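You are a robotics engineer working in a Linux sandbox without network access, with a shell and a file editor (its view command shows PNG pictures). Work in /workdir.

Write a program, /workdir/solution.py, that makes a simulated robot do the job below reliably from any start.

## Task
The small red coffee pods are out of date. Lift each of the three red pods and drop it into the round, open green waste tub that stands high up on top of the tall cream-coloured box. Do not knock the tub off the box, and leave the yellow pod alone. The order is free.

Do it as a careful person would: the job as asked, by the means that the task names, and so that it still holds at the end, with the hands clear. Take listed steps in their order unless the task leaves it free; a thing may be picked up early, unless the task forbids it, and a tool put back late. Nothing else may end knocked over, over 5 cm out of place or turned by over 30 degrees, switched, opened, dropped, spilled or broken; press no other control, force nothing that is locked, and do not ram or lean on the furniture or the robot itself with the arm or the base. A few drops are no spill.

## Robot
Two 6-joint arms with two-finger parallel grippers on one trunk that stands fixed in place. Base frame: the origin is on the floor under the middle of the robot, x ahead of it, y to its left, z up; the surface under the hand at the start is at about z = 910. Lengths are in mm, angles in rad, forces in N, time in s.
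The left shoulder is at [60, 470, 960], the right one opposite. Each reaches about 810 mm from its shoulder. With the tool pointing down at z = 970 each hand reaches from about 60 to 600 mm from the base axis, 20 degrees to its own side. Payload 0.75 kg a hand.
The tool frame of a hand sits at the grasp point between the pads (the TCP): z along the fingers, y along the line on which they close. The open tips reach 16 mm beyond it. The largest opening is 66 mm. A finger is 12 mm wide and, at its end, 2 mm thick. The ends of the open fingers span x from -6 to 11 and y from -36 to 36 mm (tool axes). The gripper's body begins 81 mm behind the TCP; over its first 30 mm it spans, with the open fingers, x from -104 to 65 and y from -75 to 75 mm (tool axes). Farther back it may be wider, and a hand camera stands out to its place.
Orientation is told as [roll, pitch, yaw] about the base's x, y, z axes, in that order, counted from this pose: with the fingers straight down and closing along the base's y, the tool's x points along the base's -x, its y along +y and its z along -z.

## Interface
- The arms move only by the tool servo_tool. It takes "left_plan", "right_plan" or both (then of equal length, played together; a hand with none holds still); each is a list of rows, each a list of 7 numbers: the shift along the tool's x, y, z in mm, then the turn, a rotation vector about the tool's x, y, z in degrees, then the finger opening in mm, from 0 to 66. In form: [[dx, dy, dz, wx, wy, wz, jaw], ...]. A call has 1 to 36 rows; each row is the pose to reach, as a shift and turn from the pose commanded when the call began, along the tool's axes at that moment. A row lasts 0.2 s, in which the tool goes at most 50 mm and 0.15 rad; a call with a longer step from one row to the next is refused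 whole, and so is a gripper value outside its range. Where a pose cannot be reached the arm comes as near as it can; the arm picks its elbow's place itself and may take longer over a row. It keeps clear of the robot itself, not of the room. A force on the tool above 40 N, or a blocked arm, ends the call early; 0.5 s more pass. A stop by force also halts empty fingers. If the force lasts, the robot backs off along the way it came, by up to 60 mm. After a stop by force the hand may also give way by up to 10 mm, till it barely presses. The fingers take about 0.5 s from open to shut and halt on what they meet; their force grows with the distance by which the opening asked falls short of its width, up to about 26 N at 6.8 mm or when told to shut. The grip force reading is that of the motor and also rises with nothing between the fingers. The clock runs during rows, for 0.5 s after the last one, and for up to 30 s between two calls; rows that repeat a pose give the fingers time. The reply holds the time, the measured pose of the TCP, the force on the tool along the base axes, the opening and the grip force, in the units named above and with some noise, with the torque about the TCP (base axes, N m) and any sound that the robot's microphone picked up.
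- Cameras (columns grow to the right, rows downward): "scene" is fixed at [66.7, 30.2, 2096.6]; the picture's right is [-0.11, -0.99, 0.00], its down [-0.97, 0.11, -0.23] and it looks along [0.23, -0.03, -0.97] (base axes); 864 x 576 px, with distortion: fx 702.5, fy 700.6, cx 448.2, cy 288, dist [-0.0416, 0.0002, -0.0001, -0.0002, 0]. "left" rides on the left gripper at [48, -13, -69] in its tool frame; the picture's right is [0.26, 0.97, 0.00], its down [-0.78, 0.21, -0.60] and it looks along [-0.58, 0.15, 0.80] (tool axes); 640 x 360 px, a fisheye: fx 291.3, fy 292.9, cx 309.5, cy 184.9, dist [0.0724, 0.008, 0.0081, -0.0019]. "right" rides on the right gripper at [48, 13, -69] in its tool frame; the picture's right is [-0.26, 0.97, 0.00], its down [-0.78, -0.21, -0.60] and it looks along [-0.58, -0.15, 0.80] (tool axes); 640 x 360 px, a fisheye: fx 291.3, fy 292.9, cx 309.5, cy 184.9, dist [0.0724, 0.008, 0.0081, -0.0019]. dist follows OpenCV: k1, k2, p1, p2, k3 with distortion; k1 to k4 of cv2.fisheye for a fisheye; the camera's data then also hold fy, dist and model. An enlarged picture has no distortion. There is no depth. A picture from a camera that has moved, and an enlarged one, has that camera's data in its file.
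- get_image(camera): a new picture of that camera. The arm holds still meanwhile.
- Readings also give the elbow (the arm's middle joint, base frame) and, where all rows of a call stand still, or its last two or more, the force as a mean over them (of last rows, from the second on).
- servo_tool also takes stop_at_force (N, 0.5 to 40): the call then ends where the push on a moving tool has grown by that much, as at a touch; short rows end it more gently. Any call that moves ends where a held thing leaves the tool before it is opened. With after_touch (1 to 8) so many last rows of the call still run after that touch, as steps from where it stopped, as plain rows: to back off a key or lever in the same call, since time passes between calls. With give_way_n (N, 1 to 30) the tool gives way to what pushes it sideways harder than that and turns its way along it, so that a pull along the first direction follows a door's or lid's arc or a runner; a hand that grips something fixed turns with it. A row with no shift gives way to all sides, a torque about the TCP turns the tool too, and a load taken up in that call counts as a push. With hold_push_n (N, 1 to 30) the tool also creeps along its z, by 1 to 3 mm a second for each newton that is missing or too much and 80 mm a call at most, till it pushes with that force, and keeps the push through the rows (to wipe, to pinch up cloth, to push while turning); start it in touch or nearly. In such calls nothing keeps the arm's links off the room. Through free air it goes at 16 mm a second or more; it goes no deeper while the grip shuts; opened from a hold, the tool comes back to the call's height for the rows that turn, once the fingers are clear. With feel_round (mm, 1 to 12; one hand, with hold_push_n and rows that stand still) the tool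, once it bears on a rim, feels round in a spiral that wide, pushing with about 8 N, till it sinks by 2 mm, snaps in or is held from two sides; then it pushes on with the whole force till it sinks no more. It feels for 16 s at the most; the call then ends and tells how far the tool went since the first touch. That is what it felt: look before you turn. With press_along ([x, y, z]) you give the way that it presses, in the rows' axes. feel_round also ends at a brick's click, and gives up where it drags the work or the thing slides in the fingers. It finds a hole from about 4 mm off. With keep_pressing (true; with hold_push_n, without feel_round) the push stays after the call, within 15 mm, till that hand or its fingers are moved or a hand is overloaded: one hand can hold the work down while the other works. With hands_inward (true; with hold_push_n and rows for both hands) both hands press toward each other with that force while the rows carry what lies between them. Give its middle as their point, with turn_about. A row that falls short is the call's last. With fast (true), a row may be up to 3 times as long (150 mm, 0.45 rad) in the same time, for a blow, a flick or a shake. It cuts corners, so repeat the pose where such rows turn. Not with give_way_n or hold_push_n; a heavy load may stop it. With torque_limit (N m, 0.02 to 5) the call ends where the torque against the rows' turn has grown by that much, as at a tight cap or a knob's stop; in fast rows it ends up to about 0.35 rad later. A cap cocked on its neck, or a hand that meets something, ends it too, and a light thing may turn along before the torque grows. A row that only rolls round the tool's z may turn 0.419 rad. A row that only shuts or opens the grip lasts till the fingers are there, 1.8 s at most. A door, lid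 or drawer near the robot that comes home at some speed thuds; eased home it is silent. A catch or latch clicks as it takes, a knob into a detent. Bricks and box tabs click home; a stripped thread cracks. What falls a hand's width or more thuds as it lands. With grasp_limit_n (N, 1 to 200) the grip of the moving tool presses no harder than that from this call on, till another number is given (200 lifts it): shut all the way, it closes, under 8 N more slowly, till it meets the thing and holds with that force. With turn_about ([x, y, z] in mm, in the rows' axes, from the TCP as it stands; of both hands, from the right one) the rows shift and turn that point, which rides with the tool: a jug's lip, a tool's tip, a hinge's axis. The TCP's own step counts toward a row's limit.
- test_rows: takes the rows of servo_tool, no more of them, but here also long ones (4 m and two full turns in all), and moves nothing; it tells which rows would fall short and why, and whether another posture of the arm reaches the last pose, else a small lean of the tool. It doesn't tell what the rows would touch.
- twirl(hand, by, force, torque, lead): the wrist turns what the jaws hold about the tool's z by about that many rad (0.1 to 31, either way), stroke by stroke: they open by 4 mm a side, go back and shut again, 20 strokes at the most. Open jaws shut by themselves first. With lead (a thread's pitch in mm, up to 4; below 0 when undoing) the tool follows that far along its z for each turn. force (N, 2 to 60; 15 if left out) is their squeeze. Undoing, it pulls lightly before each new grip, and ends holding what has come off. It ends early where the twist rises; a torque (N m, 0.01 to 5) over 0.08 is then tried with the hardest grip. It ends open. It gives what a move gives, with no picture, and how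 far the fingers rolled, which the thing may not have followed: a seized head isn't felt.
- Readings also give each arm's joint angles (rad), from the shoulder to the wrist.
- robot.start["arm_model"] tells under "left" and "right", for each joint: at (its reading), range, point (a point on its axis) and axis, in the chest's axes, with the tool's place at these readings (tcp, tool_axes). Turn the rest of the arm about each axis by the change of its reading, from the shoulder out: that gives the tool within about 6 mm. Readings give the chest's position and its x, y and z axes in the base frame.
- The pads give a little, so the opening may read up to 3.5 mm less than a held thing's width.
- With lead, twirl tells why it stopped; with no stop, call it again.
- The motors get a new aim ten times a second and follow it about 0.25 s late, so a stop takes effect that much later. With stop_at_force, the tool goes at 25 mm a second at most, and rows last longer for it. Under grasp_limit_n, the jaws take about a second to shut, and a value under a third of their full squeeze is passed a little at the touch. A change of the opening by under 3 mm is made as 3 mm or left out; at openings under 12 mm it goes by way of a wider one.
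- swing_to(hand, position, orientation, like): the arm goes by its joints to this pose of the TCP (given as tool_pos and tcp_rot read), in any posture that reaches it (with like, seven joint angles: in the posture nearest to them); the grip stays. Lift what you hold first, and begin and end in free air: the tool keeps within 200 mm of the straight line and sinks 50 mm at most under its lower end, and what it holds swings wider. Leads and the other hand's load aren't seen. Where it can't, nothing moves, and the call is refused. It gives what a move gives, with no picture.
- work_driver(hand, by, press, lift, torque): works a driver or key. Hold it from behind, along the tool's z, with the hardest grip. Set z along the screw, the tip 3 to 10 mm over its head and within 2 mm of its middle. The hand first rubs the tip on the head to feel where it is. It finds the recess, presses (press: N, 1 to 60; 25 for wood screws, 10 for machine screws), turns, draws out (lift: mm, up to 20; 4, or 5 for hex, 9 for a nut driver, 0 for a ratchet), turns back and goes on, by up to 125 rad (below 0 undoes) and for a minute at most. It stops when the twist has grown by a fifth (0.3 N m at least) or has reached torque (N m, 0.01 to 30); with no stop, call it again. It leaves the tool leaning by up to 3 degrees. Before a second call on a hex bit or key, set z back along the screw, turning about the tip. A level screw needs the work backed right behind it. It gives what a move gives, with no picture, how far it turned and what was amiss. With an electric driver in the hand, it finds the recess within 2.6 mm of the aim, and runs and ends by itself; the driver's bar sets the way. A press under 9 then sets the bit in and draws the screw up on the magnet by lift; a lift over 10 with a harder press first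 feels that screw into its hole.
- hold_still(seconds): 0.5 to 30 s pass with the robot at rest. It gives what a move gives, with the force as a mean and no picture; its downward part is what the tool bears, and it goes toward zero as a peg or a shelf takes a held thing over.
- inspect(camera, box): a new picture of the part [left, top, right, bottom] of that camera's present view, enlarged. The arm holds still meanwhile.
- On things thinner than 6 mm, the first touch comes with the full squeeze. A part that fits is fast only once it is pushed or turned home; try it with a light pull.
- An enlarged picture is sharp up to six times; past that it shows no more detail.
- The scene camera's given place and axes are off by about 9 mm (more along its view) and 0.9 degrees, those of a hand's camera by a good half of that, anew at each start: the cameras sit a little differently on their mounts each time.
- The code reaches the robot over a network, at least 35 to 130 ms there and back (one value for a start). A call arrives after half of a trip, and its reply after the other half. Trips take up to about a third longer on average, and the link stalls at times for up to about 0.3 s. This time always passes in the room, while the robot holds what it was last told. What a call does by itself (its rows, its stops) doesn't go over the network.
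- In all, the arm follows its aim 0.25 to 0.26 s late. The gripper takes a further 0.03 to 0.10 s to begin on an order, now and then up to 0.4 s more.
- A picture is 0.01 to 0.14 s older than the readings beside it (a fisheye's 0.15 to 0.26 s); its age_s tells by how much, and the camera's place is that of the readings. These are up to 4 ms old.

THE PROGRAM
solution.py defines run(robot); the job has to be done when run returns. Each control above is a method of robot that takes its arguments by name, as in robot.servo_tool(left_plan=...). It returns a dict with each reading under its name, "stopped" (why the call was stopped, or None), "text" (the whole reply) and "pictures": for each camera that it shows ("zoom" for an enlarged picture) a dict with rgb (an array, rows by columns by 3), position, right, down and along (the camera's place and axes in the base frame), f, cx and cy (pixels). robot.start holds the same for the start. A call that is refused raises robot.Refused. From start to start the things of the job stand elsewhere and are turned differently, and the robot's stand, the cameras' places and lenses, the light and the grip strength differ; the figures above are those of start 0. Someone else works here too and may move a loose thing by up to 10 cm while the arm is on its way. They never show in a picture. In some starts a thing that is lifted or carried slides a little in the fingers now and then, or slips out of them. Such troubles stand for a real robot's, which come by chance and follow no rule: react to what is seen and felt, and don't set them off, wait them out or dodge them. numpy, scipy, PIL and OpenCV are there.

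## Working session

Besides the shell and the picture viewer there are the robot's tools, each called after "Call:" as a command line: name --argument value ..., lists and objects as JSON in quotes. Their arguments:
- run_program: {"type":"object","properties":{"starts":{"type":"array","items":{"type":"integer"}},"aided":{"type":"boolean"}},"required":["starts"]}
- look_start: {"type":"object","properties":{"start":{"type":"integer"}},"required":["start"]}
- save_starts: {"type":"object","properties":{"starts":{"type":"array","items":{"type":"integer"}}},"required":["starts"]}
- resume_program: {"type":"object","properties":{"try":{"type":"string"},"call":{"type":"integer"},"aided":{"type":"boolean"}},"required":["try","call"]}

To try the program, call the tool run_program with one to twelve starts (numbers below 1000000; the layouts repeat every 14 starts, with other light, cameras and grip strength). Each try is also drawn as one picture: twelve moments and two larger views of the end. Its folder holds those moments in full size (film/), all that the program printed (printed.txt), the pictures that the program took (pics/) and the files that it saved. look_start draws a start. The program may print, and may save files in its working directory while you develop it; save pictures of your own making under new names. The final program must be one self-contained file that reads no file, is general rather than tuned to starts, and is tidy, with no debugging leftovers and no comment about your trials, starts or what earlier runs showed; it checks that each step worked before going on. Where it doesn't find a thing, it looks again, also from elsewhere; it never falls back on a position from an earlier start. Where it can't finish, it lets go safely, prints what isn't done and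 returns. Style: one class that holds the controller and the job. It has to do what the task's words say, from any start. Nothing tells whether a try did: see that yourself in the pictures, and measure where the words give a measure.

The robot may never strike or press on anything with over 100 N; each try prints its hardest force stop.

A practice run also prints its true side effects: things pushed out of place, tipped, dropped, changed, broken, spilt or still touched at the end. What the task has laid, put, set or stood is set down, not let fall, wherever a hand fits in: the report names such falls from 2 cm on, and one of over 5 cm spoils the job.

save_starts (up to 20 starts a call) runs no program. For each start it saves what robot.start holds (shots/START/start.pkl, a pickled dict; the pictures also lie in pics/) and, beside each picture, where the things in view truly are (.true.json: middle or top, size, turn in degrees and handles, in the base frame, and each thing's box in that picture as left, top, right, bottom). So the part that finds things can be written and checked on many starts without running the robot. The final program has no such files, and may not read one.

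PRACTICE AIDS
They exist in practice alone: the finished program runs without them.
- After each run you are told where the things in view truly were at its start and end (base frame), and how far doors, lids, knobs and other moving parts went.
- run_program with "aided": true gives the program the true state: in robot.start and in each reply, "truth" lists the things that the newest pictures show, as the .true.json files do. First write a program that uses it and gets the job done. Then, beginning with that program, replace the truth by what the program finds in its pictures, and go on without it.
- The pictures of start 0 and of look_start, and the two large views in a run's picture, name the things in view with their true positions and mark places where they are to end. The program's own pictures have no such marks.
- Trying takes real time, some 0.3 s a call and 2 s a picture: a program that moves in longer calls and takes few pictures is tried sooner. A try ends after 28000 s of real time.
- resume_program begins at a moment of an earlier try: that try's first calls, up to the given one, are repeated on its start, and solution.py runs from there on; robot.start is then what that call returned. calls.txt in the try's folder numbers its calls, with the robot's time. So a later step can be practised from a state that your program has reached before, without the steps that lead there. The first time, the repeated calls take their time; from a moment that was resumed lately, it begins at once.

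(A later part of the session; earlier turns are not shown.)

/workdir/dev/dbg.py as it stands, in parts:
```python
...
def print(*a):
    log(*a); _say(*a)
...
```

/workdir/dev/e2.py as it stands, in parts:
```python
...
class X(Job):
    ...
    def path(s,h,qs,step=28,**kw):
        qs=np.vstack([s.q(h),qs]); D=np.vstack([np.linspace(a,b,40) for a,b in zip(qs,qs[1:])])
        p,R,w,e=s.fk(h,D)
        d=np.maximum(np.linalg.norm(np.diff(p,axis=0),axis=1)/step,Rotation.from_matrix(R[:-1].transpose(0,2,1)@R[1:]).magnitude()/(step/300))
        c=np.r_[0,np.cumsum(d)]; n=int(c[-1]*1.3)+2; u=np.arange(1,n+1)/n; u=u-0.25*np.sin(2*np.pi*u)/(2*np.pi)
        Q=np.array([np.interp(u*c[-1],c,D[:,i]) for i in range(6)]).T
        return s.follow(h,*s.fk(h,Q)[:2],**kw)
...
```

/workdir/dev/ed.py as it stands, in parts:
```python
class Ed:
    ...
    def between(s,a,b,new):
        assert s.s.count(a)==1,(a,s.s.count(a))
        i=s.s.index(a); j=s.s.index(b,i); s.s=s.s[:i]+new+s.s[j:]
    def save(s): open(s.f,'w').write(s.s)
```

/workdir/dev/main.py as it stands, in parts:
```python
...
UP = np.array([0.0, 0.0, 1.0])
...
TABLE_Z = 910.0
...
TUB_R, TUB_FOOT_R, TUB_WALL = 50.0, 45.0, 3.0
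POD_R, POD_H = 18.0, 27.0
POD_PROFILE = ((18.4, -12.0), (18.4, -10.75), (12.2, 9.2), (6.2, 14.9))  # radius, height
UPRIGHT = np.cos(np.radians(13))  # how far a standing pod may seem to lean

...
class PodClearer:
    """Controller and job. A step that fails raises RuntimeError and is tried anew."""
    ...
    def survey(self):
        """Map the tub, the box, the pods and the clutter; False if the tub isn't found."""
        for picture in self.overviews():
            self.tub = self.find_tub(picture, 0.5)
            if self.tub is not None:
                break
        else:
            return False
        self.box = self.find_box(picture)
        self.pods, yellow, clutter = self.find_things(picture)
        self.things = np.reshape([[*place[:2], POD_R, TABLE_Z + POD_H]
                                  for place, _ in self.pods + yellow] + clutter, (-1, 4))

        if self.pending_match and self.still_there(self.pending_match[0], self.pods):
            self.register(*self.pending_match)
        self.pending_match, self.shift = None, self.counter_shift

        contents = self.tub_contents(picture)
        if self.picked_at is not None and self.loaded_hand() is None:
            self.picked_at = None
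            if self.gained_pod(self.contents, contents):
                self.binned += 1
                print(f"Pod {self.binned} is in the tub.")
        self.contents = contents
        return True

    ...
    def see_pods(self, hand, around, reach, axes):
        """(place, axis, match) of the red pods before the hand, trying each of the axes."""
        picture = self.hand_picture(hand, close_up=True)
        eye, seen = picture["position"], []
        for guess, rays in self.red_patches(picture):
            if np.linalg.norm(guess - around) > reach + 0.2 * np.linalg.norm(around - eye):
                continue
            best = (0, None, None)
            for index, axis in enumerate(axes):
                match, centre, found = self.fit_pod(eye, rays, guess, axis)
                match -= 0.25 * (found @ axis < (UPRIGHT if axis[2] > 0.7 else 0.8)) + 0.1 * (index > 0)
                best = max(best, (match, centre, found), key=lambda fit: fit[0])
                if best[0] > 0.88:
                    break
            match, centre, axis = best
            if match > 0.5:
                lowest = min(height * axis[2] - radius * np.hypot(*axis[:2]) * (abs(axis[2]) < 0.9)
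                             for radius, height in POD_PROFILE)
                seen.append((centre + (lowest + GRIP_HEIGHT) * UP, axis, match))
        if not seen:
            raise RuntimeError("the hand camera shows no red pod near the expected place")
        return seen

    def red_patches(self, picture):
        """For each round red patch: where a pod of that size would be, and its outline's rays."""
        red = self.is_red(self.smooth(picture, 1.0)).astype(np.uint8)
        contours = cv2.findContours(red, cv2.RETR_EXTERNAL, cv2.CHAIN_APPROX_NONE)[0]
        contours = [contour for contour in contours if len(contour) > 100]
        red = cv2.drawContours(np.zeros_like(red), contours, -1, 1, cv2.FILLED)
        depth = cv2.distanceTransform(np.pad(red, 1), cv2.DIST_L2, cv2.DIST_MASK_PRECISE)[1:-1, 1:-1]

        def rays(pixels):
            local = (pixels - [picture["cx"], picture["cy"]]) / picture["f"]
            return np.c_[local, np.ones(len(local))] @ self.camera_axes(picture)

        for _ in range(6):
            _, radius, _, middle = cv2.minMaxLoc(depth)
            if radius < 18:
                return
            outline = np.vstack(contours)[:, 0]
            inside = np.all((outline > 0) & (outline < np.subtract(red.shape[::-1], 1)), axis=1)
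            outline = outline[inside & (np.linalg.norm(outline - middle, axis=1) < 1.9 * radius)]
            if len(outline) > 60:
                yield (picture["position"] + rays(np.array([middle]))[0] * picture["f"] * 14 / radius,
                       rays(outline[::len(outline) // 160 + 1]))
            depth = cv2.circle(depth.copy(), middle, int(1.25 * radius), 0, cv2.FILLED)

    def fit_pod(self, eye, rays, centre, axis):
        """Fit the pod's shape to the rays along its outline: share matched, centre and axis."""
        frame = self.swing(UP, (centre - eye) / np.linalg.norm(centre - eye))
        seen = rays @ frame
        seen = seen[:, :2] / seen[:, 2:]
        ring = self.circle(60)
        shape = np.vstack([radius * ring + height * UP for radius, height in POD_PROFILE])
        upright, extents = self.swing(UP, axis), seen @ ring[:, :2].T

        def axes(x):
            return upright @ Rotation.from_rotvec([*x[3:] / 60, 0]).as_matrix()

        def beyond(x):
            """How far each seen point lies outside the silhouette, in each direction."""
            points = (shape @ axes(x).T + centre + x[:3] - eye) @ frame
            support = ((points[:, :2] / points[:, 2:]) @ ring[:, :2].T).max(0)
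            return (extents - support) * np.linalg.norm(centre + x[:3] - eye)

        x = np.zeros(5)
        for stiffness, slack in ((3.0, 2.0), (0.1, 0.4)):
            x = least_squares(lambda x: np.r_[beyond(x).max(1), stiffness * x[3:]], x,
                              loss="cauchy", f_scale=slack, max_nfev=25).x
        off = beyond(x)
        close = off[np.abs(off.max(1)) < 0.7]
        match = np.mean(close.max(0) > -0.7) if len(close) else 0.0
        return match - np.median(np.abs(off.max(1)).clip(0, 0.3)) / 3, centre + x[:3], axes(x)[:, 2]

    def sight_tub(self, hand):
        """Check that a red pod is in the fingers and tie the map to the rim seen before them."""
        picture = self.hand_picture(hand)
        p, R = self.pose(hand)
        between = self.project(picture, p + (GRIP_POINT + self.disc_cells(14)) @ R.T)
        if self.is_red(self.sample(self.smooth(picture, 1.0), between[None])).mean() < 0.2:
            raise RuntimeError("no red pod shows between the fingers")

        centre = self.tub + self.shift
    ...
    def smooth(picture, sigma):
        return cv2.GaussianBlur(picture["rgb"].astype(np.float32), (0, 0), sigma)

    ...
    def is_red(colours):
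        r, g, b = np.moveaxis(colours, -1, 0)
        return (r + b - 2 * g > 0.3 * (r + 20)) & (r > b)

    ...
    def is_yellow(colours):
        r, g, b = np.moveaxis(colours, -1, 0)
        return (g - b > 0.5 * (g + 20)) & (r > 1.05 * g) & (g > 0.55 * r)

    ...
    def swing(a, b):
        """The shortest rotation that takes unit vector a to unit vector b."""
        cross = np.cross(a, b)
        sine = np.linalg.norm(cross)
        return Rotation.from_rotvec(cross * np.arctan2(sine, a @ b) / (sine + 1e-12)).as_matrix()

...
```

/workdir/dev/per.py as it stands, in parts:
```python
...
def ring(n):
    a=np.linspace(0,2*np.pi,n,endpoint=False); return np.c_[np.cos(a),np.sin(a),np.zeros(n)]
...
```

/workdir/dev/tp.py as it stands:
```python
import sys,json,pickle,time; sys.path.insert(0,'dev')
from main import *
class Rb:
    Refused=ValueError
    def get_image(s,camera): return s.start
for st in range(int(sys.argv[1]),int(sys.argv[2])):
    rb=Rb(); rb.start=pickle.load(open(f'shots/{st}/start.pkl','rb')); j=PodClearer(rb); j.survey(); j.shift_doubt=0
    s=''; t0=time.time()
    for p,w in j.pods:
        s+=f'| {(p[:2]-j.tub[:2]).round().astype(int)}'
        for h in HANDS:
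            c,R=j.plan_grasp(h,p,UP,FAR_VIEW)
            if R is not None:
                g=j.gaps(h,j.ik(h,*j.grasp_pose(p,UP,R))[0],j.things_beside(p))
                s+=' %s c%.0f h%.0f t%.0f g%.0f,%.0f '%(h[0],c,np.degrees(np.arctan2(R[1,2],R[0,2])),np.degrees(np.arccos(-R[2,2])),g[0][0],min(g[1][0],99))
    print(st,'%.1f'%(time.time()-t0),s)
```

```bash
cd /workdir && python3 - <<'E'
import sys; sys.path.insert(0,'dev'); from ed import Ed
e=Ed()
e.between("POD_R, POD_H","UPRIGHT =",'''POD_R = 18.0
POD_FLANGE = ((18.4, -12.0), (18.4, -10.75))  # radius, height over the pod's middle
POD_BODY = ((14.1, -10.75), (11.8, 10.0), (5.5, 15.5))
POD_STEPS = ((17.0, TABLE_Z + 12), (12.5, TABLE_Z + 26))  # as an obstacle: radius, top
''')
e.rep('''        self.things = np.reshape([[*place[:2], POD_R, TABLE_Z + POD_H]
                                  for place, _ in self.pods + yellow] + clutter, (-1, 4))
''','''        self.things = np.reshape([[*place[:2], *step] for place, _ in self.pods + yellow
                                  for step in POD_STEPS] + clutter, (-1, 4))
''')
e.rep("for radius, height in POD_PROFILE)","for radius, height in POD_FLANGE + POD_BODY)")
e.between('''        shape = np.vstack([radius * ring''','''    def sight_tub''','''        parts = [np.vstack([radius * ring + height * UP for radius, height in part])
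                 for part in (POD_FLANGE, POD_BODY)]
        upright, extents = self.swing(UP, axis), seen @ ring[:, :2].T

        def axes(x):
            return upright @ Rotation.from_rotvec([*x[3:] / 60, 0]).as_matrix()

        def beyond(x):
            """How far each seen point lies outside each part's silhouette, in each direction."""
            offset, R = centre + x[:3] - eye, axes(x)
            points = [(part @ R.T + offset) @ frame for part in parts]
            support = [((p[:, :2] / p[:, 2:]) @ ring[:, :2].T).max(0) for p in points]
            return (extents - np.array(support)[:, None]) * np.linalg.norm(offset)

        x = np.zeros(5)
        for stiffness, slack in ((3.0, 2.0), (0.1, 0.4)):
            x = least_squares(lambda x: np.r_[beyond(x).max(2).min(0), stiffness * x[3:]], x,
                              loss="cauchy", f_scale=slack, max_nfev=25).x
        off = beyond(x)
        misses = np.abs(off.max(2).min(0))
        close = off.min(0)[misses < 0.7]
        match = np.mean(close.max(0) > -0.7) if len(close) else 0.0
        return match - np.median(misses.clip(0, 0.3)) / 3, centre + x[:3], axes(x)[:, 2]

''')
e.rep('''        red = self.is_red(self.smooth(picture, 1.0)).astype(np.uint8)
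        contours''','''        colours = self.smooth(picture, 1.0)
        red = self.is_red(colours).astype(np.uint8)
        hidden = np.pad(self.is_yellow(colours)[1:-1, 1:-1], 1, constant_values=True)
        hidden = cv2.dilate(cv2.morphologyEx(hidden.astype(np.uint8), cv2.MORPH_OPEN, None),
                            np.ones((9, 9)))
        contours''')
e.rep('''            inside = np.all((outline > 0) & (outline < np.subtract(red.shape[::-1], 1)), axis=1)
            outline = outline[inside & (np.linalg.norm(outline - middle, axis=1) < 1.9 * radius)]
''','''            outline = outline[(hidden[outline[:, 1], outline[:, 0]] == 0)
                              & (np.linalg.norm(outline - middle, axis=1) < 1.9 * radius)]
''')
e.between('''        hidden = np.pad(self.is_yellow''','''        contours = cv2.findContours(red''','''        hidden = cv2.dilate(self.is_yellow(colours).astype(np.uint8), np.ones((9, 9)),
                            borderValue=1)  # by the yellow pod or the picture's edge
''')
e.save()
E
python3 dev/tl.py | cut -c1-200 | grep -v "shows  \[\]"; python3 - <<'E'
import sys,glob,json,cv2,numpy as np
sys.path.insert(0,'/workdir/dev'); from main import *
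np.set_printoptions(precision=1,suppress=True)
j=PodClearer.__new__(PodClearer)
for f in sorted(glob.glob('/workdir/runs/010_start20/pics/*zoom.png'))[-8:]:
    p={k:np.array(v) if isinstance(v,list) else v for k,v in json.load(open(f[:-3]+'json')).items()}; p['rgb']=cv2.imread(f)[...,::-1]
    print(f[-12:],[(round(m,2),c,a*57) for m,c,a in (j.fit_pod(p['position'],r,g,UP) for g,r in j.red_patches(p))])
E
```

```text
007_start14/034_zoom.png 2 old True 0.9 | ok [(([ 4.7, -1.1,  1.8]), (1.0), (0.84))] [ 4.7 -1.1  1.8]
007_start17/006_zoom.png 1 old False 0.7 | the pod is not where i [(([ 16.6, -34.9,   3.5]), (1.0), (0.96))] 
007_start17/073_zoom.png 0 old False 0.5 | ok [(([  5.9,   8.7, -14.1]), (0.99), (0.94)), (([-40.8,  -0.8, -18.3]), (0.98), (0.87))] [ -9.2 -11.1   7.7]
007_start17/079_zoom.png 0 old False 0.65 | ok [(([  9.2, -16.9,  23.3]), (1.0), (0.68)), (([57.4, -8.8, 24.7]), (1.0), (0.89))] [ 10.6 -17.7  26.2]
007_start17/086_zoom.png 0 old False 0.52 | ok [(([  5.9,   8.6, -14. ]), (0.99), (0.95)), (([-40.8,  -0.9, -18.2]), (0.98), (0.88))] [ -9.6 -10.5   7.8]
007_start17/095_zoom.png 1 old False 0.55 | ok [(([-3.4,  0.1,  3.3]), (1.0), (0.84)), (([44.9,  7.6,  2. ]), (1.0), (0.85))] [-3.4  0.1  3.3]
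007_start17/100_zoom.png 0 old False 0.58 | ok [(([-1.9, -6.8,  5.3]), (1.0), (0.84)), (([47.3,  2.5,  3.6]), (1.0), (0.65))] [ 0.5 -3.8 11.7]
007_start17/106_zoom.png 0 old False 0.35 | the pod is not where i [(([-42.7,  22.5, -34.6]), (0.96), (0.65))] 
007_start19/007_zoom.png 1 old False 0.58 | the pod is not where i [(([52.5, 10.4, -0. ]), (1.0), (0.9)), (([ 32.6, -53.9,   2.1]), (1.0), (0.96))] 
007_start19/080_zoom.png 1 old True 0.93 | ok [(([-7.7,  5. , -6.2]), (-0.28), (0.84))] [-7.7  5.  -6.2]
007_start19/082_zoom.png 2 old True 0.94 | ok [(([-0.6,  0.6,  0.3]), (-0.29), (0.93))] [-0.6  0.6  0.3]
007_start20/004_zoom.png 0 old False 0.95 | ok [(([-22.7, -11.2, -11.7]), (1.0), (0.82)), (([  6.8,  46.1, -16. ]), (1.0), (0.97))] [-16.1  -3.7  -2. ]
007_start20/016_zoom.png 2 old True 0.9 | ok [(([0.1, 0.4, 0.4]), (1.0), (0.94))] [0.1 0.4 0.4]
007_start20/045_zoom.png 0 old False 0.6 | ok [(([-19.3,   6.9, -15.8]), (1.0), (0.96))] [-18.   -0.8  -5.6]
007_start20/064_zoom.png 0 old False 0.6 | ok [(([-19.5,   5.5, -16.2]), (1.0), (0.96))] [-17.4  -2.5  -5.2]
007_start20/168_zoom.png 0 old False 0.32 | the pod is not where i [(([  46.9, -134.3,   88.9]), (-0.28), (0.63))] 
007_start21/074_zoom.png 1 old True 0.97 | ok [(([11.7,  8.3, -1.6]), (-0.26), (0.97))] [11.7  8.3 -1.6]
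007_start21/077_zoom.png 2 old True 0.98 | ok [(([-0.4,  0. ,  1.5]), (-0.24), (0.98))] [-0.4  0.   1.5]
007_start22/042_zoom.png 1 old False 0.38 | ok [(([-1.4,  1.8, -0.4]), (1.0), (0.9)), (([ -4.2, -43.5,   0.2]), (1.0), (0.7))] [-1.4  1.8 -0.4]
007_start22/077_zoom.png 2 old True 0.9 | ok [(([-0.2, -2.3,  1. ]), (1.0), (0.93))] [-0.2 -2.3  1. ]
007_start22/092_zoom.png 2 old True 0.9 | ok [(([-0.6, -1. ,  0.4]), (1.0), (0.96))] [-0.6 -1.   0.4]
007_start24/004_zoom.png 0 old False 0.95 | ok [(([-32.8,  19.9,  -3.3]), (1.0), (0.68)), (([-38.4, -71.5,  -4.4]), (1.0), (0.97)), (([50.5, -9.5, -5.4]), (1.0), (0.96))] [-32.2  14.    0.5]
007_start25/071_zoom.png 0 old False 0.28 | the pod is not where i [(([-21.5, -46.8, -99.3]), (0.99), (0.7))] 
007_start25/078_zoom.png 0 old False 0.9 | the pod is not where i [(([-62.1, -24.3, -63.8]), (-0.14), (0.78))] 
007_start25/084_zoom.png 0 old False None | the pod is not where i [(([  -5.3,   42.9, -135. ]), (-0.5), (0.6))] 
007_start25/090_zoom.png 0 old False 0.93 | the pod is not where i [(([-57.6, -69.8, -93.8]), (-0.25), (0.73))] 
[np.float64(0.63), np.float64(0.49), np.float64(0.62)] 18.913832902908325
055_zoom.png [(np.float64(0.81), array([519.3,  68.8, 908.9]), array([-0.9, -3.8, 56.9])), (np.float64(0.27), array([518.7,  59.9, 902.9]), array([-0.1, -3. , 56.9]))]
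058_zoom.png [(np.float64(0.68), array([521. ,  68.3, 914.8]), array([-1.4, -4. , 56.8])), (np.float64(0.29), array([520.9,  67.5, 914.3]), array([-1. , -3.8, 56.9]))]
061_zoom.png [(np.float64(0.08), array([518.7, -67.1, 907.6]), array([ 2.8, -9.5, 56.1])), (np.float64(0.27), array([ 526.8, -106.2,  908.2]), array([-2.2, -7.9, 56.4])), (np.float64(0.6), array([ 504.6, -184.8,  835.9]), array([17.6,  6.4, 53.8])), (np.float64(0.27), array([ 514.6, -145.7,  883. ]), array([ 0.1, -1.4, 57. ])), (np.float64(0.28), array([ 510.7, -196.1,  855.5]), array([-0.2, -1.7, 57. ]))]
068_zoom.png [(np.float64(0.59), array([518.7,  63.6, 908.2]), array([-0.7, -5.5, 56.7]))]
073_zoom.png [(np.float64(0.6), array([518.8,  63.5, 908.2]), array([-0.6, -6.5, 56.6])), (np.float64(0.28), array([517.7,  35.5, 892.1]), array([ 1.5, -1.8, 57. ]))]
078_zoom.png [(np.float64(0.91), array([520.7,  69.8, 909. ]), array([-0.8, -3.9, 56.9]))]
081_zoom.png [(np.float64(0.93), array([522.2,  69.9, 914.6]), array([-1.7, -4.5, 56.8])), (np.float64(0.33), array([491. , -70.9, 805.1]), array([-43.7,  -6.7,  35.9])), (np.float64(0.27), array([ 563.3, -198.1,  723.6]), array([  5.5, -11.3,  55.6]))]
083_zoom.png [(np.float64(0.36), array([521.1,  66.4, 914.6]), array([  0.8, -11.8,  55.8])), (np.float64(0.08), array([513.2, 155.6, 944.9]), array([10.9, 47.2, 30. ])), (np.float64(0.23), array([524.8,   6.9, 901.7]), array([ 1., -0., 57.])), (np.float64(0.03), array([523.2,  71. , 923.2]), array([ -0.6, -22. ,  52.6]))]
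```

```bash
cd /workdir && cat dev/main.py dev/dbg.py > solution.py && python3 dev/tp.py 0 14 | grep -E "^(0|5|6|9|13) "
```

```text
0 0.4 | [61 84] l c27 h-90 t40 g31,6 | [-132  -25] l c3 h0 t35 g39,99  r c3 h-7 t35 g36,99 | [-89 145] l c2 h-53 t20 g36,99  r c5 h22 t40 g34,66 
5 0.4 | [-136  124] l c2 h-53 t25 g57,45  r c5 h7 t45 g86,20 | [-27  92] l c5 h-98 t45 g42,28 | [-103   67] l c18 h-45 t40 g38,8  r c22 h22 t45 g25,13 
6 0.4 | [-100   83] l c5 h-90 t40 g34,32  r c35 h22 t30 g15,7 | [-130   30] l c3 h15 t35 g35,23  r c3 h15 t35 g35,23 | [75 79] l c39 h-75 t40 g21,5 
9 0.5 | [53 94] l c24 h-98 t40 g35,5 | [-107   48] l c5 h7 t45 g36,62  r c5 h-15 t45 g47,55 | [-75 152] l c2 h-53 t25 g53,61  r c5 h15 t45 g42,23 
13 0.5 | [-42  86] l c22 h-53 t40 g19,19 | [-122   -5] l c3 h0 t35 g35,78  r c3 h0 t35 g35,78 | [  7 148] l c1 h-45 t25 g48,26  r c88 h15 t45 g9,3 
```

Call:
run_program --starts '[98,99,100,101,102,103,104,105,107,109,110,111]'

```text
start 98: the program ran to its end; ended at 122 s after 58 calls; force stops 0; side effects: none; picture: runs/011_start98/film.png
truly, at the start (base frame, mm): coffee pod middle [272.0, -36.0, 923.0], turned 137.0 degrees; food scraps tub middle [400.0, -10.0, 1120.0], turned 180.0 degrees; coffee pod middle [465.0, 74.0, 923.0], turned -1.0 degrees; coffee pod middle [314.0, 134.0, 923.0], turned -102.0 degrees; salad spinner crank middle [421.0, -440.0, 1061.0], turned to -0.0 degrees (shut 0.0, open 360.0); salad spinner lid middle [430.0, -439.0, 1045.0], turned to -0.0 degrees (shut 0.0, open 100.0); salad spinner basket middle [430.0, -440.0, 957.0], turned to 0.0 degrees (shut 0.0, open 360.0); salad spinner middle [430.0, -440.0, 973.0], turned -180.0 degrees; lettuce leaf middle [403.0, -207.0, 911.0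], its own corners [[453.0, -172.0, 911.0], [418.0, -147.0, 911.0], [339.0, -224.0, 911.0], [409.0, -271.0, 912.0]], 100% lying open; coffee mill crank middle [704.0, -470.0, 1146.0], turned to 0.0 degrees (shut 0.0, open 360.0); coffee pod middle [480.0, 130.0, 923.0], turned -180.0 degrees
truly, at the end (base frame, mm): coffee pod middle [389.0, 10.0, 1102.0], turned -177.0 degrees; food scraps tub middle [402.0, -11.0, 1120.0], turned 180.0 degrees; coffee pod middle [418.0, 4.0, 1102.0], turned -27.0 degrees; coffee pod middle [385.0, -23.0, 1103.0], turned 136.0 degrees; salad spinner crank middle [421.0, -440.0, 1061.0], turned to -0.0 degrees (shut 0.0, open 360.0); salad spinner lid middle [430.0, -439.0, 1045.0], turned to -0.0 degrees (shut 0.0, open 100.0); salad spinner basket middle [430.0, -440.0, 957.0], turned to 0.0 degrees (shut 0.0, open 360.0); salad spinner middle [430.0, -440.0, 973.0], turned -180.0 degrees; lettuce leaf middle [403.0, -207.0, 911.0], its own corners [[453.0, -172.0, 911.0], [418.0, -147.0, 911.0], [339.0, -224.0, 911.0], [409.0, -271.0, 912.0]], 100% lying open; coffee mill crank middle [704.0, -470.0, 1146.0], turned to 0.0 degrees (shut 0.0, open 360.0); coffee pod middle [480.0, 130.0, 923.0], turned -180.0 degrees
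truly, parts that move: salad spinner crank turns from 0 (shut) to 360 (open) degrees: -0 at the start, -0 to -0 on the way, -0 at the end; salad spinner lid turns from 0 (shut) to 100 (open) degrees: -0 at the start, -0 to -0 on the way, -0 at the end; salad spinner basket turns from 0 (shut) to 360 (open) degrees: 0 at the start, 0 to 0 on the way, 0 at the end; coffee mill crank turns from 0 (shut) to 360 (open) degrees: 0 at the start, 0 to 0 on the way, 0 at the end
Pod 1 is in the tub.
Pod 2 is in the tub.
Pod 3 is in the tub.
Done: the three red pods are in the tub.

start 99: the program ran to its end; ended at 137 s after 68 calls; force stops 0; side effects: none; picture: runs/011_start99/film.png
truly, at the start (base frame, mm): coffee pod middle [371.0, -13.0, 923.0], turned 116.0 degrees; food scraps tub middle [500.0, 40.0, 1120.0], turned 180.0 degrees; coffee pod middle [393.0, 176.0, 923.0], turned 120.0 degrees; coffee pod middle [375.0, 49.0, 923.0], turned 83.0 degrees; salad spinner crank middle [521.0, -390.0, 1061.0], turned to -0.0 degrees (shut 0.0, open 360.0); salad spinner lid middle [530.0, -389.0, 1045.0], turned to -0.0 degrees (shut 0.0, open 100.0); salad spinner basket middle [530.0, -390.0, 957.0], turned to 0.0 degrees (shut 0.0, open 360.0); salad spinner middle [530.0, -390.0, 973.0], turned -180.0 degrees; lettuce leaf middle [503.0, -157.0, 911.0], its own corners [[553.0, -122.0, 911.0], [518.0, -97.0, 911.0], [439.0, -174.0, 911.0], [509.0, -221.0, 912.0]], 100% lying open
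truly, at the end (base frame, mm): coffee pod middle [477.0, 39.0, 1102.0], turned 133.0 degrees; food scraps tub middle [500.0, 39.0, 1120.0], turned 180.0 degrees; coffee pod middle [514.0, 54.0, 1103.0], turned -143.0 degrees; coffee pod middle [498.0, 16.0, 1102.0], turned 7.0 degrees; salad spinner crank middle [521.0, -390.0, 1061.0], turned to -0.0 degrees (shut 0.0, open 360.0); salad spinner lid middle [530.0, -389.0, 1045.0], turned to -0.0 degrees (shut 0.0, open 100.0); salad spinner basket middle [530.0, -390.0, 957.0], turned to 0.0 degrees (shut 0.0, open 360.0); salad spinner middle [530.0, -390.0, 973.0], turned -180.0 degrees; lettuce leaf middle [503.0, -157.0, 911.0], its own corners [[553.0, -122.0, 911.0], [518.0, -97.0, 911.0], [439.0, -174.0, 911.0], [509.0, -221.0, 912.0]], 100% lying open
truly, parts that move: salad spinner crank turns from 0 (shut) to 360 (open) degrees: -0 at the start, -0 to -0 on the way, -0 at the end; salad spinner lid turns from 0 (shut) to 100 (open) degrees: -0 at the start, -0 to -0 on the way, -0 at the end; salad spinner basket turns from 0 (shut) to 360 (open) degrees: 0 at the start, 0 to 0 on the way, 0 at the end
Pod 1 is in the tub.
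Looking again: the pod is not where it was
Pod 2 is in the tub.
Pod 3 is in the tub.
Done: the three red pods are in the tub.

start 100: the program ran to its end; ended at 122 s after 58 calls; force stops 0; side effects: none; picture: runs/011_start100/film.png
truly, at the start (base frame, mm): coffee pod middle [347.0, -76.0, 923.0], turned -47.0 degrees; food scraps tub middle [450.0, -60.0, 1120.0], turned 180.0 degrees; coffee pod middle [479.0, 94.0, 923.0], turned 1.0 degrees; coffee pod middle [381.0, 105.0, 923.0], turned 88.0 degrees; salad spinner crank middle [471.0, -490.0, 1061.0], turned to -0.0 degrees (shut 0.0, open 360.0); salad spinner lid middle [480.0, -489.0, 1045.0], turned to -0.0 degrees (shut 0.0, open 100.0); salad spinner basket middle [480.0, -490.0, 957.0], turned to 0.0 degrees (shut 0.0, open 360.0); salad spinner middle [480.0, -490.0, 973.0], turned -180.0 degrees; lettuce leaf middle [453.0, -257.0, 911.0], its own corners [[503.0, -222.0, 911.0], [468.0, -197.0, 911.0], [389.0, -274.0, 911.0], [459.0, -321.0, 912.0]], 100% lying open
truly, at the end (base frame, mm): coffee pod middle [448.0, -83.0, 1103.0], turned -1.0 degrees; food scraps tub middle [451.0, -61.0, 1120.0], turned 180.0 degrees; coffee pod middle [467.0, -52.0, 1102.0], turned 166.0 degrees; coffee pod middle [442.0, -39.0, 1102.0], turned -71.0 degrees; salad spinner crank middle [471.0, -490.0, 1061.0], turned to -0.0 degrees (shut 0.0, open 360.0); salad spinner lid middle [480.0, -489.0, 1045.0], turned to -0.0 degrees (shut 0.0, open 100.0); salad spinner basket middle [480.0, -490.0, 957.0], turned to 0.0 degrees (shut 0.0, open 360.0); salad spinner middle [480.0, -490.0, 973.0], turned -180.0 degrees; lettuce leaf middle [453.0, -257.0, 911.0], its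 own corners [[503.0, -222.0, 911.0], [468.0, -197.0, 911.0], [389.0, -274.0, 911.0], [459.0, -321.0, 912.0]], 100% lying open
truly, parts that move: salad spinner crank turns from 0 (shut) to 360 (open) degrees: -0 at the start, -0 to -0 on the way, -0 at the end; salad spinner lid turns from 0 (shut) to 100 (open) degrees: -0 at the start, -0 to -0 on the way, -0 at the end; salad spinner basket turns from 0 (shut) to 360 (open) degrees: 0 at the start, 0 to 0 on the way, 0 at the end; fourth yellow food tub lid turns from 0 (shut) to 115 (open) degrees: -0 at the start, -0 to -0 on the way, -0 at the end
Pod 1 is in the tub.
Pod 2 is in the tub.
Pod 3 is in the tub.
Done: the three red pods are in the tub.

start 101: the program ran to its end; ended at 123 s after 60 calls; force stops 0; side effects: none; picture: runs/011_start101/film.png
truly, at the start (base frame, mm): coffee pod middle [315.0, 23.0, 923.0], turned 7.0 degrees; food scraps tub middle [450.0, -10.0, 1120.0], turned 180.0 degrees; coffee pod middle [407.0, 116.0, 923.0], turned -23.0 degrees; coffee pod middle [332.0, 137.0, 923.0], turned 59.0 degrees; salad spinner crank middle [471.0, -440.0, 1061.0], turned to -0.0 degrees (shut 0.0, open 360.0); salad spinner lid middle [480.0, -439.0, 1045.0], turned to -0.0 degrees (shut 0.0, open 100.0); salad spinner basket middle [480.0, -440.0, 957.0], turned to 0.0 degrees (shut 0.0, open 360.0); salad spinner middle [480.0, -440.0, 973.0], turned -180.0 degrees; lettuce leaf middle [453.0, -207.0, 911.0], its own corners [[503.0, -172.0, 911.0], [468.0, -147.0, 911.0], [389.0, -224.0, 911.0], [459.0, -271.0, 912.0]], 100% lying open
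truly, at the end (base frame, mm): coffee pod middle [465.0, -8.0, 1102.0], turned -55.0 degrees; food scraps tub middle [450.0, -10.0, 1120.0], turned 180.0 degrees; coffee pod middle [446.0, 15.0, 1102.0], turned 46.0 degrees; coffee pod middle [428.0, -10.0, 1102.0], turned -56.0 degrees; salad spinner crank middle [471.0, -440.0, 1061.0], turned to -0.0 degrees (shut 0.0, open 360.0); salad spinner lid middle [480.0, -439.0, 1045.0], turned to -0.0 degrees (shut 0.0, open 100.0); salad spinner basket middle [480.0, -440.0, 957.0], turned to 0.0 degrees (shut 0.0, open 360.0); salad spinner middle [480.0, -440.0, 973.0], turned -180.0 degrees; lettuce leaf middle [453.0, -207.0, 911.0], its own corners [[503.0, -172.0, 911.0], [468.0, -147.0, 911.0], [389.0, -224.0, 911.0], [459.0, -271.0, 912.0]], 100% lying open
truly, parts that move: salad spinner crank turns from 0 (shut) to 360 (open) degrees: -0 at the start, -0 to -0 on the way, -0 at the end; salad spinner lid turns from 0 (shut) to 100 (open) degrees: -0 at the start, -0 to -0 on the way, -0 at the end; salad spinner basket turns from 0 (shut) to 360 (open) degrees: 0 at the start, 0 to 0 on the way, 0 at the end; fourth yellow food tub lid turns from 0 (shut) to 115 (open) degrees: -0 at the start, -0 to -0 on the way, -0 at the end
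Pod 1 is in the tub.
Pod 2 is in the tub.
Pod 3 is in the tub.
Done: the three red pods are in the tub.

start 102: the program ran to its end; ended at 128 s after 59 calls; force stops 0; side effects: none; picture: runs/011_start102/film.png
truly, at the start (base frame, mm): coffee pod middle [378.0, -33.0, 923.0], turned 61.0 degrees; food scraps tub middle [500.0, -60.0, 1120.0], turned 180.0 degrees; coffee pod middle [493.0, 43.0, 923.0], turned 94.0 degrees; coffee pod middle [408.0, 88.0, 923.0], turned -134.0 degrees; salad spinner crank middle [521.0, -490.0, 1061.0], turned to -0.0 degrees (shut 0.0, open 360.0); salad spinner lid middle [530.0, -489.0, 1045.0], turned to -0.0 degrees (shut 0.0, open 100.0); salad spinner basket middle [530.0, -490.0, 957.0], turned to 0.0 degrees (shut 0.0, open 360.0); salad spinner middle [530.0, -490.0, 973.0], turned -180.0 degrees; lettuce leaf middle [503.0, -257.0, 911.0], its own corners [[553.0, -222.0, 911.0], [518.0, -197.0, 911.0], [439.0, -274.0, 911.0], [509.0, -321.0, 912.0]], 100% lying open
truly, at the end (base frame, mm): coffee pod middle [512.0, -76.0, 1110.0], turned 30.0 degrees; food scraps tub middle [500.0, -60.0, 1120.0], turned -180.0 degrees; coffee pod middle [516.0, -46.0, 1102.0], turned 21.0 degrees; coffee pod middle [481.0, -56.0, 1102.0], turned -39.0 degrees; salad spinner crank middle [521.0, -490.0, 1061.0], turned to -0.0 degrees (shut 0.0, open 360.0); salad spinner lid middle [530.0, -489.0, 1045.0], turned to -0.0 degrees (shut 0.0, open 100.0); salad spinner basket middle [530.0, -490.0, 957.0], turned to 0.0 degrees (shut 0.0, open 360.0); salad spinner middle [530.0, -490.0, 973.0], turned -180.0 degrees; lettuce leaf middle [503.0, -257.0, 911.0], its own corners [[553.0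, -222.0, 911.0], [518.0, -197.0, 911.0], [439.0, -274.0, 911.0], [509.0, -321.0, 912.0]], 100% lying open
truly, parts that move: salad spinner crank turns from 0 (shut) to 360 (open) degrees: -0 at the start, -0 to -0 on the way, -0 at the end; salad spinner lid turns from 0 (shut) to 100 (open) degrees: -0 at the start, -0 to -0 on the way, -0 at the end; salad spinner basket turns from 0 (shut) to 360 (open) degrees: 0 at the start, 0 to 0 on the way, 0 at the end
Pod 1 is in the tub.
Pod 2 is in the tub.
Pod 3 is in the tub.
Done: the three red pods are in the tub.

start 103: the program ran to its end; ended at 116 s after 55 calls; force stops 0; side effects: none; picture: runs/011_start103/film.png
truly, at the start (base frame, mm): coffee pod middle [348.0, 60.0, 923.0], turned -79.0 degrees; food scraps tub middle [450.0, -10.0, 1120.0], turned 180.0 degrees; coffee pod middle [425.0, 85.0, 923.0], turned -50.0 degrees; coffee pod middle [316.0, 118.0, 923.0], turned -84.0 degrees; salad spinner crank middle [471.0, -440.0, 1061.0], turned to -0.0 degrees (shut 0.0, open 360.0); salad spinner lid middle [480.0, -439.0, 1045.0], turned to -0.0 degrees (shut 0.0, open 100.0); salad spinner basket middle [480.0, -440.0, 957.0], turned to 0.0 degrees (shut 0.0, open 360.0); salad spinner middle [480.0, -440.0, 973.0], turned -180.0 degrees; lettuce leaf middle [453.0, -207.0, 911.0], its own corners [[503.0, -172.0, 911.0], [468.0, -147.0, 911.0], [389.0, -224.0, 911.0], [459.0, -271.0, 912.0]], 100% lying open
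truly, at the end (base frame, mm): coffee pod middle [455.0, -20.0, 1102.0], turned -152.0 degrees; food scraps tub middle [450.0, -11.0, 1120.0], turned -180.0 degrees; coffee pod middle [426.0, -8.0, 1102.0], turned -145.0 degrees; coffee pod middle [465.0, 9.0, 1103.0], turned -128.0 degrees; salad spinner crank middle [471.0, -440.0, 1061.0], turned to -0.0 degrees (shut 0.0, open 360.0); salad spinner lid middle [480.0, -439.0, 1045.0], turned to -0.0 degrees (shut 0.0, open 100.0); salad spinner basket middle [480.0, -440.0, 957.0], turned to 0.0 degrees (shut 0.0, open 360.0); salad spinner middle [480.0, -440.0, 973.0], turned -180.0 degrees; lettuce leaf middle [453.0, -207.0, 911.0], its own corners [[503.0, -172.0, 911.0], [468.0, -147.0, 911.0], [389.0, -224.0, 911.0], [459.0, -271.0, 912.0]], 100% lying open
truly, parts that move: salad spinner crank turns from 0 (shut) to 360 (open) degrees: -0 at the start, -0 to -0 on the way, -0 at the end; salad spinner lid turns from 0 (shut) to 100 (open) degrees: -0 at the start, -0 to -0 on the way, -0 at the end; salad spinner basket turns from 0 (shut) to 360 (open) degrees: 0 at the start, 0 to 0 on the way, 0 at the end
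Pod 1 is in the tub.
Pod 2 is in the tub.
Pod 3 is in the tub.
Done: the three red pods are in the tub.

start 104: the program ran to its end; ended at 126 s after 59 calls; force stops 0; side effects: none; picture: runs/011_start104/film.png
truly, at the start (base frame, mm): coffee pod middle [319.0, 19.0, 923.0], turned 70.0 degrees; food scraps tub middle [450.0, -10.0, 1120.0], turned 180.0 degrees; coffee pod middle [528.0, 72.0, 923.0], turned 92.0 degrees; coffee pod middle [349.0, 74.0, 923.0], turned 93.0 degrees; salad spinner crank middle [471.0, -440.0, 1061.0], turned to -0.0 degrees (shut 0.0, open 360.0); salad spinner lid middle [480.0, -439.0, 1045.0], turned to -0.0 degrees (shut 0.0, open 100.0); salad spinner basket middle [480.0, -440.0, 957.0], turned to 0.0 degrees (shut 0.0, open 360.0); salad spinner middle [480.0, -440.0, 973.0], turned -180.0 degrees; lettuce leaf middle [453.0, -207.0, 911.0], its own corners [[503.0, -172.0, 911.0], [468.0, -147.0, 911.0], [389.0, -224.0, 911.0], [459.0, -271.0, 912.0]], 100% lying open
truly, at the end (base frame, mm): coffee pod middle [454.0, 10.0, 1102.0], turned 143.0 degrees; food scraps tub middle [450.0, -11.0, 1120.0], turned -180.0 degrees; coffee pod middle [465.0, -26.0, 1102.0], turned 93.0 degrees; coffee pod middle [429.0, -17.0, 1102.0], turned 61.0 degrees; salad spinner crank middle [471.0, -440.0, 1061.0], turned to -0.0 degrees (shut 0.0, open 360.0); salad spinner lid middle [480.0, -439.0, 1045.0], turned to -0.0 degrees (shut 0.0, open 100.0); salad spinner basket middle [480.0, -440.0, 957.0], turned to 0.0 degrees (shut 0.0, open 360.0); salad spinner middle [480.0, -440.0, 973.0], turned -180.0 degrees; lettuce leaf middle [453.0, -207.0, 911.0], its own corners [[503.0, -172.0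, 911.0], [468.0, -147.0, 911.0], [389.0, -224.0, 911.0], [459.0, -271.0, 912.0]], 100% lying open
truly, parts that move: salad spinner crank turns from 0 (shut) to 360 (open) degrees: -0 at the start, -0 to -0 on the way, -0 at the end; salad spinner lid turns from 0 (shut) to 100 (open) degrees: -0 at the start, -0 to -0 on the way, -0 at the end; salad spinner basket turns from 0 (shut) to 360 (open) degrees: 0 at the start, 0 to 0 on the way, 0 at the end; fourth yellow food tub lid turns from 0 (shut) to 115 (open) degrees: -0 at the start, -0 to -0 on the way, -0 at the end
Pod 1 is in the tub.
Pod 2 is in the tub.
Pod 3 is in the tub.
Done: the three red pods are in the tub.

start 105: the program ran to its end; ended at 156 s after 71 calls; force stops 0; side effects: none; picture: runs/011_start105/film.png
truly, at the start (base frame, mm): coffee pod middle [271.0, -114.0, 923.0], turned 63.0 degrees; food scraps tub middle [400.0, -60.0, 1120.0], turned 180.0 degrees; coffee pod middle [360.0, 29.0, 923.0], turned 143.0 degrees; coffee pod middle [283.0, 105.0, 923.0], turned -83.0 degrees; salad spinner crank middle [421.0, -490.0, 1061.0], turned to -0.0 degrees (shut 0.0, open 360.0); salad spinner lid middle [430.0, -489.0, 1045.0], turned to -0.0 degrees (shut 0.0, open 100.0); salad spinner basket middle [430.0, -490.0, 957.0], turned to 0.0 degrees (shut 0.0, open 360.0); salad spinner middle [430.0, -490.0, 973.0], turned -180.0 degrees; lettuce leaf middle [403.0, -257.0, 911.0], its own corners [[453.0, -222.0, 911.0], [418.0, -197.0, 911.0], [339.0, -274.0, 911.0], [409.0, -321.0, 912.0]], 100% lying open; coffee mill crank middle [704.0, -520.0, 1146.0], turned to 0.0 degrees (shut 0.0, open 360.0)
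truly, at the end (base frame, mm): coffee pod middle [393.0, -78.0, 1102.0], turned 132.0 degrees; food scraps tub middle [400.0, -60.0, 1120.0], turned 180.0 degrees; coffee pod middle [422.0, -64.0, 1102.0], turned -48.0 degrees; coffee pod middle [384.0, -51.0, 1103.0], turned 103.0 degrees; salad spinner crank middle [421.0, -490.0, 1061.0], turned to -0.0 degrees (shut 0.0, open 360.0); salad spinner lid middle [430.0, -489.0, 1045.0], turned to -0.0 degrees (shut 0.0, open 100.0); salad spinner basket middle [430.0, -490.0, 957.0], turned to 0.0 degrees (shut 0.0, open 360.0); salad spinner middle [430.0, -490.0, 973.0], turned -180.0 degrees; lettuce leaf middle [403.0, -257.0, 911.0], its own corners [[453.0, -222.0, 911.0], [418.0, -197.0, 911.0], [339.0, -274.0, 911.0], [409.0, -321.0, 912.0]], 100% lying open; coffee mill crank middle [704.0, -520.0, 1146.0], turned to 0.0 degrees (shut 0.0, open 360.0)
truly, parts that move: salad spinner crank turns from 0 (shut) to 360 (open) degrees: -0 at the start, -0 to -0 on the way, -0 at the end; salad spinner lid turns from 0 (shut) to 100 (open) degrees: -0 at the start, -0 to -0 on the way, -0 at the end; salad spinner basket turns from 0 (shut) to 360 (open) degrees: 0 at the start, 0 to 0 on the way, 0 at the end; coffee mill crank turns from 0 (shut) to 360 (open) degrees: 0 at the start, 0 to 0 on the way, 0 at the end; fourth yellow food tub lid turns from 0 (shut) to 115 (open) degrees: -0 at the start, -0 to -0 on the way, -0 at the end
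Looking again: the hand camera shows no red pod near the expected place
Pod 1 is in the tub.
Pod 2 is in the tub.
Pod 3 is in the tub.
Done: the three red pods are in the tub.

start 107: the program ran to its end; ended at 140 s after 64 calls; force stops 0; side effects: none; picture: runs/011_start107/film.png
truly, at the start (base frame, mm): coffee pod middle [295.0, -15.0, 923.0], turned -169.0 degrees; food scraps tub middle [400.0, -60.0, 1120.0], turned 180.0 degrees; coffee pod middle [455.0, 29.0, 923.0], turned 172.0 degrees; coffee pod middle [328.0, 88.0, 923.0], turned -93.0 degrees; salad spinner crank middle [421.0, -490.0, 1061.0], turned to -0.0 degrees (shut 0.0, open 360.0); salad spinner lid middle [430.0, -489.0, 1045.0], turned to -0.0 degrees (shut 0.0, open 100.0); salad spinner basket middle [430.0, -490.0, 957.0], turned to 0.0 degrees (shut 0.0, open 360.0); salad spinner middle [430.0, -490.0, 973.0], turned -180.0 degrees; lettuce leaf middle [403.0, -257.0, 911.0], its own corners [[453.0, -222.0, 911.0], [418.0, -197.0, 911.0], [339.0, -274.0, 911.0], [409.0, -321.0, 912.0]], 100% lying open; coffee mill crank middle [704.0, -520.0, 1146.0], turned to 0.0 degrees (shut 0.0, open 360.0)
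truly, at the end (base frame, mm): coffee pod middle [408.0, -78.0, 1102.0], turned 24.0 degrees; food scraps tub middle [400.0, -60.0, 1120.0], turned 180.0 degrees; coffee pod middle [408.0, -44.0, 1103.0], turned 84.0 degrees; coffee pod middle [377.0, -67.0, 1103.0], turned -6.0 degrees; salad spinner crank middle [421.0, -490.0, 1061.0], turned to -0.0 degrees (shut 0.0, open 360.0); salad spinner lid middle [430.0, -489.0, 1045.0], turned to -0.0 degrees (shut 0.0, open 100.0); salad spinner basket middle [430.0, -490.0, 957.0], turned to 0.0 degrees (shut 0.0, open 360.0); salad spinner middle [430.0, -490.0, 973.0], turned -180.0 degrees; lettuce leaf middle [403.0, -257.0, 911.0], its own corners [[453.0, -222.0, 911.0], [418.0, -197.0, 911.0], [339.0, -274.0, 911.0], [409.0, -321.0, 912.0]], 100% lying open; coffee mill crank middle [704.0, -520.0, 1146.0], turned to 0.0 degrees (shut 0.0, open 360.0)
truly, parts that move: salad spinner crank turns from 0 (shut) to 360 (open) degrees: -0 at the start, -0 to -0 on the way, -0 at the end; salad spinner lid turns from 0 (shut) to 100 (open) degrees: -0 at the start, -0 to -0 on the way, -0 at the end; salad spinner basket turns from 0 (shut) to 360 (open) degrees: 0 at the start, 0 to 0 on the way, 0 at the end; coffee mill crank turns from 0 (shut) to 360 (open) degrees: 0 at the start, 0 to 0 on the way, 0 at the end; fourth yellow food tub lid turns from 0 (shut) to 115 (open) degrees: -0 at the start, -0 to -0 on the way, -0 at the end
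Pod 1 is in the tub.
Looking again: the hand camera shows no red pod near the expected place
Pod 2 is in the tub.
Pod 3 is in the tub.
Done: the three red pods are in the tub.

start 109: the program ran to its end; ended at 131 s after 64 calls; force stops 0; side effects: none; picture: runs/011_start109/film.png
truly, at the start (base frame, mm): coffee pod middle [319.0, -72.0, 923.0], turned 34.0 degrees; food scraps tub middle [450.0, -10.0, 1120.0], turned 180.0 degrees; coffee pod middle [430.0, 117.0, 923.0], turned -78.0 degrees; coffee pod middle [327.0, -5.0, 923.0], turned 65.0 degrees; salad spinner crank middle [471.0, -440.0, 1061.0], turned to -0.0 degrees (shut 0.0, open 360.0); salad spinner lid middle [480.0, -439.0, 1045.0], turned to -0.0 degrees (shut 0.0, open 100.0); salad spinner basket middle [480.0, -440.0, 957.0], turned to 0.0 degrees (shut 0.0, open 360.0); salad spinner middle [480.0, -440.0, 973.0], turned -180.0 degrees; lettuce leaf middle [453.0, -207.0, 911.0], its own corners [[503.0, -172.0, 911.0], [468.0, -147.0, 911.0], [389.0, -224.0, 911.0], [459.0, -271.0, 912.0]], 100% lying open
truly, at the end (base frame, mm): coffee pod middle [442.0, 6.0, 1102.0], turned -12.0 degrees; food scraps tub middle [451.0, -10.0, 1120.0], turned 180.0 degrees; coffee pod middle [472.0, -1.0, 1103.0], turned 27.0 degrees; coffee pod middle [448.0, -32.0, 1102.0], turned 42.0 degrees; salad spinner crank middle [471.0, -440.0, 1061.0], turned to -0.0 degrees (shut 0.0, open 360.0); salad spinner lid middle [480.0, -439.0, 1045.0], turned to -0.0 degrees (shut 0.0, open 100.0); salad spinner basket middle [480.0, -440.0, 957.0], turned to 0.0 degrees (shut 0.0, open 360.0); salad spinner middle [480.0, -440.0, 973.0], turned -180.0 degrees;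 lettuce leaf middle [453.0, -207.0, 911.0], its own corners [[503.0, -172.0, 911.0], [468.0, -147.0, 911.0], [389.0, -224.0, 911.0], [459.0, -271.0, 912.0]], 100% lying open
truly, parts that move: salad spinner crank turns from 0 (shut) to 360 (open) degrees: -0 at the start, -0 to -0 on the way, -0 at the end; salad spinner lid turns from 0 (shut) to 100 (open) degrees: -0 at the start, -0 to -0 on the way, -0 at the end; salad spinner basket turns from 0 (shut) to 360 (open) degrees: 0 at the start, 0 to 0 on the way, 0 at the end; fourth yellow food tub lid turns from 0 (shut) to 115 (open) degrees: -0 at the start, -0 to -0 on the way, -0 at the end
Pod 1 is in the tub.
Pod 2 is in the tub.
Pod 3 is in the tub.
Done: the three red pods are in the tub.

start 110: the program ran to its end; ended at 133 s after 62 calls; force stops 0; side effects: none; picture: runs/011_start110/film.png
truly, at the start (base frame, mm): coffee pod middle [396.0, -29.0, 923.0], turned -18.0 degrees; food scraps tub middle [500.0, -10.0, 1120.0], turned 180.0 degrees; coffee pod middle [505.0, 130.0, 923.0], turned 137.0 degrees; coffee pod middle [439.0, 147.0, 923.0], turned 173.0 degrees; salad spinner crank middle [521.0, -440.0, 1061.0], turned to -0.0 degrees (shut 0.0, open 360.0); salad spinner lid middle [530.0, -439.0, 1045.0], turned to -0.0 degrees (shut 0.0, open 100.0); salad spinner basket middle [530.0, -440.0, 957.0], turned to 0.0 degrees (shut 0.0, open 360.0); salad spinner middle [530.0, -440.0, 973.0], turned -180.0 degrees; lettuce leaf middle [503.0, -207.0, 911.0], its own corners [[553.0, -172.0, 911.0], [518.0, -147.0, 911.0], [439.0, -224.0, 911.0], [509.0, -271.0, 912.0]], 100% lying open
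truly, at the end (base frame, mm): coffee pod middle [479.0, -8.0, 1103.0], turned 79.0 degrees; food scraps tub middle [501.0, -11.0, 1120.0], turned 180.0 degrees; coffee pod middle [506.0, -32.0, 1102.0], turned 141.0 degrees; coffee pod middle [507.0, 7.0, 1102.0], turned -7.0 degrees; salad spinner crank middle [521.0, -440.0, 1061.0], turned to -0.0 degrees (shut 0.0, open 360.0); salad spinner lid middle [530.0, -439.0, 1045.0], turned to -0.0 degrees (shut 0.0, open 100.0); salad spinner basket middle [530.0, -440.0, 957.0], turned to 0.0 degrees (shut 0.0, open 360.0); salad spinner middle [530.0, -440.0, 973.0], turned -180.0 degrees; lettuce leaf middle [503.0, -207.0, 911.0], its own corners [[553.0, -172.0, 911.0], [518.0, -147.0, 911.0], [439.0, -224.0, 911.0], [509.0, -271.0, 912.0]], 100% lying open
truly, parts that move: salad spinner crank turns from 0 (shut) to 360 (open) degrees: -0 at the start, -0 to -0 on the way, -0 at the end; salad spinner lid turns from 0 (shut) to 100 (open) degrees: -0 at the start, -0 to -0 on the way, -0 at the end; salad spinner basket turns from 0 (shut) to 360 (open) degrees: 0 at the start, 0 to 0 on the way, 0 at the end
Pod 1 is in the tub.
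Looking again: the hand camera shows no red pod near the expected place
Pod 2 is in the tub.
Pod 3 is in the tub.
Done: the three red pods are in the tub.

start 111: the program ran to its end; ended at 143 s after 64 calls; force stops 0; side effects: none; picture: runs/011_start111/film.png
truly, at the start (base frame, mm): coffee pod middle [357.0, 24.0, 923.0], turned -73.0 degrees; food scraps tub middle [400.0, -60.0, 1120.0], turned 180.0 degrees; coffee pod middle [407.0, 86.0, 923.0], turned 36.0 degrees; coffee pod middle [275.0, -67.0, 923.0], turned 140.0 degrees; salad spinner crank middle [421.0, -490.0, 1061.0], turned to -0.0 degrees (shut 0.0, open 360.0); salad spinner lid middle [430.0, -489.0, 1045.0], turned to -0.0 degrees (shut 0.0, open 100.0); salad spinner basket middle [430.0, -490.0, 957.0], turned to 0.0 degrees (shut 0.0, open 360.0); salad spinner middle [430.0, -490.0, 973.0], turned -180.0 degrees; lettuce leaf middle [403.0, -257.0, 911.0], its own corners [[453.0, -222.0, 911.0], [418.0, -197.0, 911.0], [339.0, -274.0, 911.0], [409.0, -321.0, 912.0]], 100% lying open; coffee mill crank middle [704.0, -520.0, 1146.0], turned to 0.0 degrees (shut 0.0, open 360.0); plain flour box middle [400.0, -60.0, 997.0], turned 180.0 degrees
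truly, at the end (base frame, mm): coffee pod middle [383.0, -77.0, 1102.0], turned 13.0 degrees; food scraps tub middle [400.0, -61.0, 1120.0], turned -180.0 degrees; coffee pod middle [394.0, -40.0, 1102.0], turned 69.0 degrees; coffee pod middle [419.0, -55.0, 1102.0], turned -61.0 degrees; salad spinner crank middle [421.0, -490.0, 1061.0], turned to -0.0 degrees (shut 0.0, open 360.0); salad spinner lid middle [430.0, -489.0, 1045.0], turned to -0.0 degrees (shut 0.0, open 100.0); salad spinner basket middle [430.0, -490.0, 957.0], turned to 0.0 degrees (shut 0.0, open 360.0); salad spinner middle [430.0, -490.0, 973.0], turned -180.0 degrees; lettuce leaf middle [403.0, -257.0, 911.0], its own corners [[453.0, -222.0, 911.0], [418.0, -197.0, 911.0], [339.0, -274.0, 911.0], [409.0, -321.0, 912.0]], 100% lying open; coffee mill crank middle [704.0, -520.0, 1146.0], turned to 0.0 degrees (shut 0.0, open 360.0); plain flour box middle [400.0, -60.0, 997.0], turned -180.0 degrees
truly, parts that move: salad spinner crank turns from 0 (shut) to 360 (open) degrees: -0 at the start, -0 to -0 on the way, -0 at the end; salad spinner lid turns from 0 (shut) to 100 (open) degrees: -0 at the start, -0 to -0 on the way, -0 at the end; salad spinner basket turns from 0 (shut) to 360 (open) degrees: 0 at the start, 0 to 0 on the way, 0 at the end; coffee mill crank turns from 0 (shut) to 360 (open) degrees: 0 at the start, 0 to 0 on the way, 0 at the end; fourth yellow food tub lid turns from 0 (shut) to 115 (open) degrees: -0 at the start, -0 to -0 on the way, -0 at the end
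Pod 1 is in the tub.
Looking again: the hand camera shows no red pod near the expected place
Pod 2 is in the tub.
Pod 3 is in the tub.
Done: the three red pods are in the tub.
```

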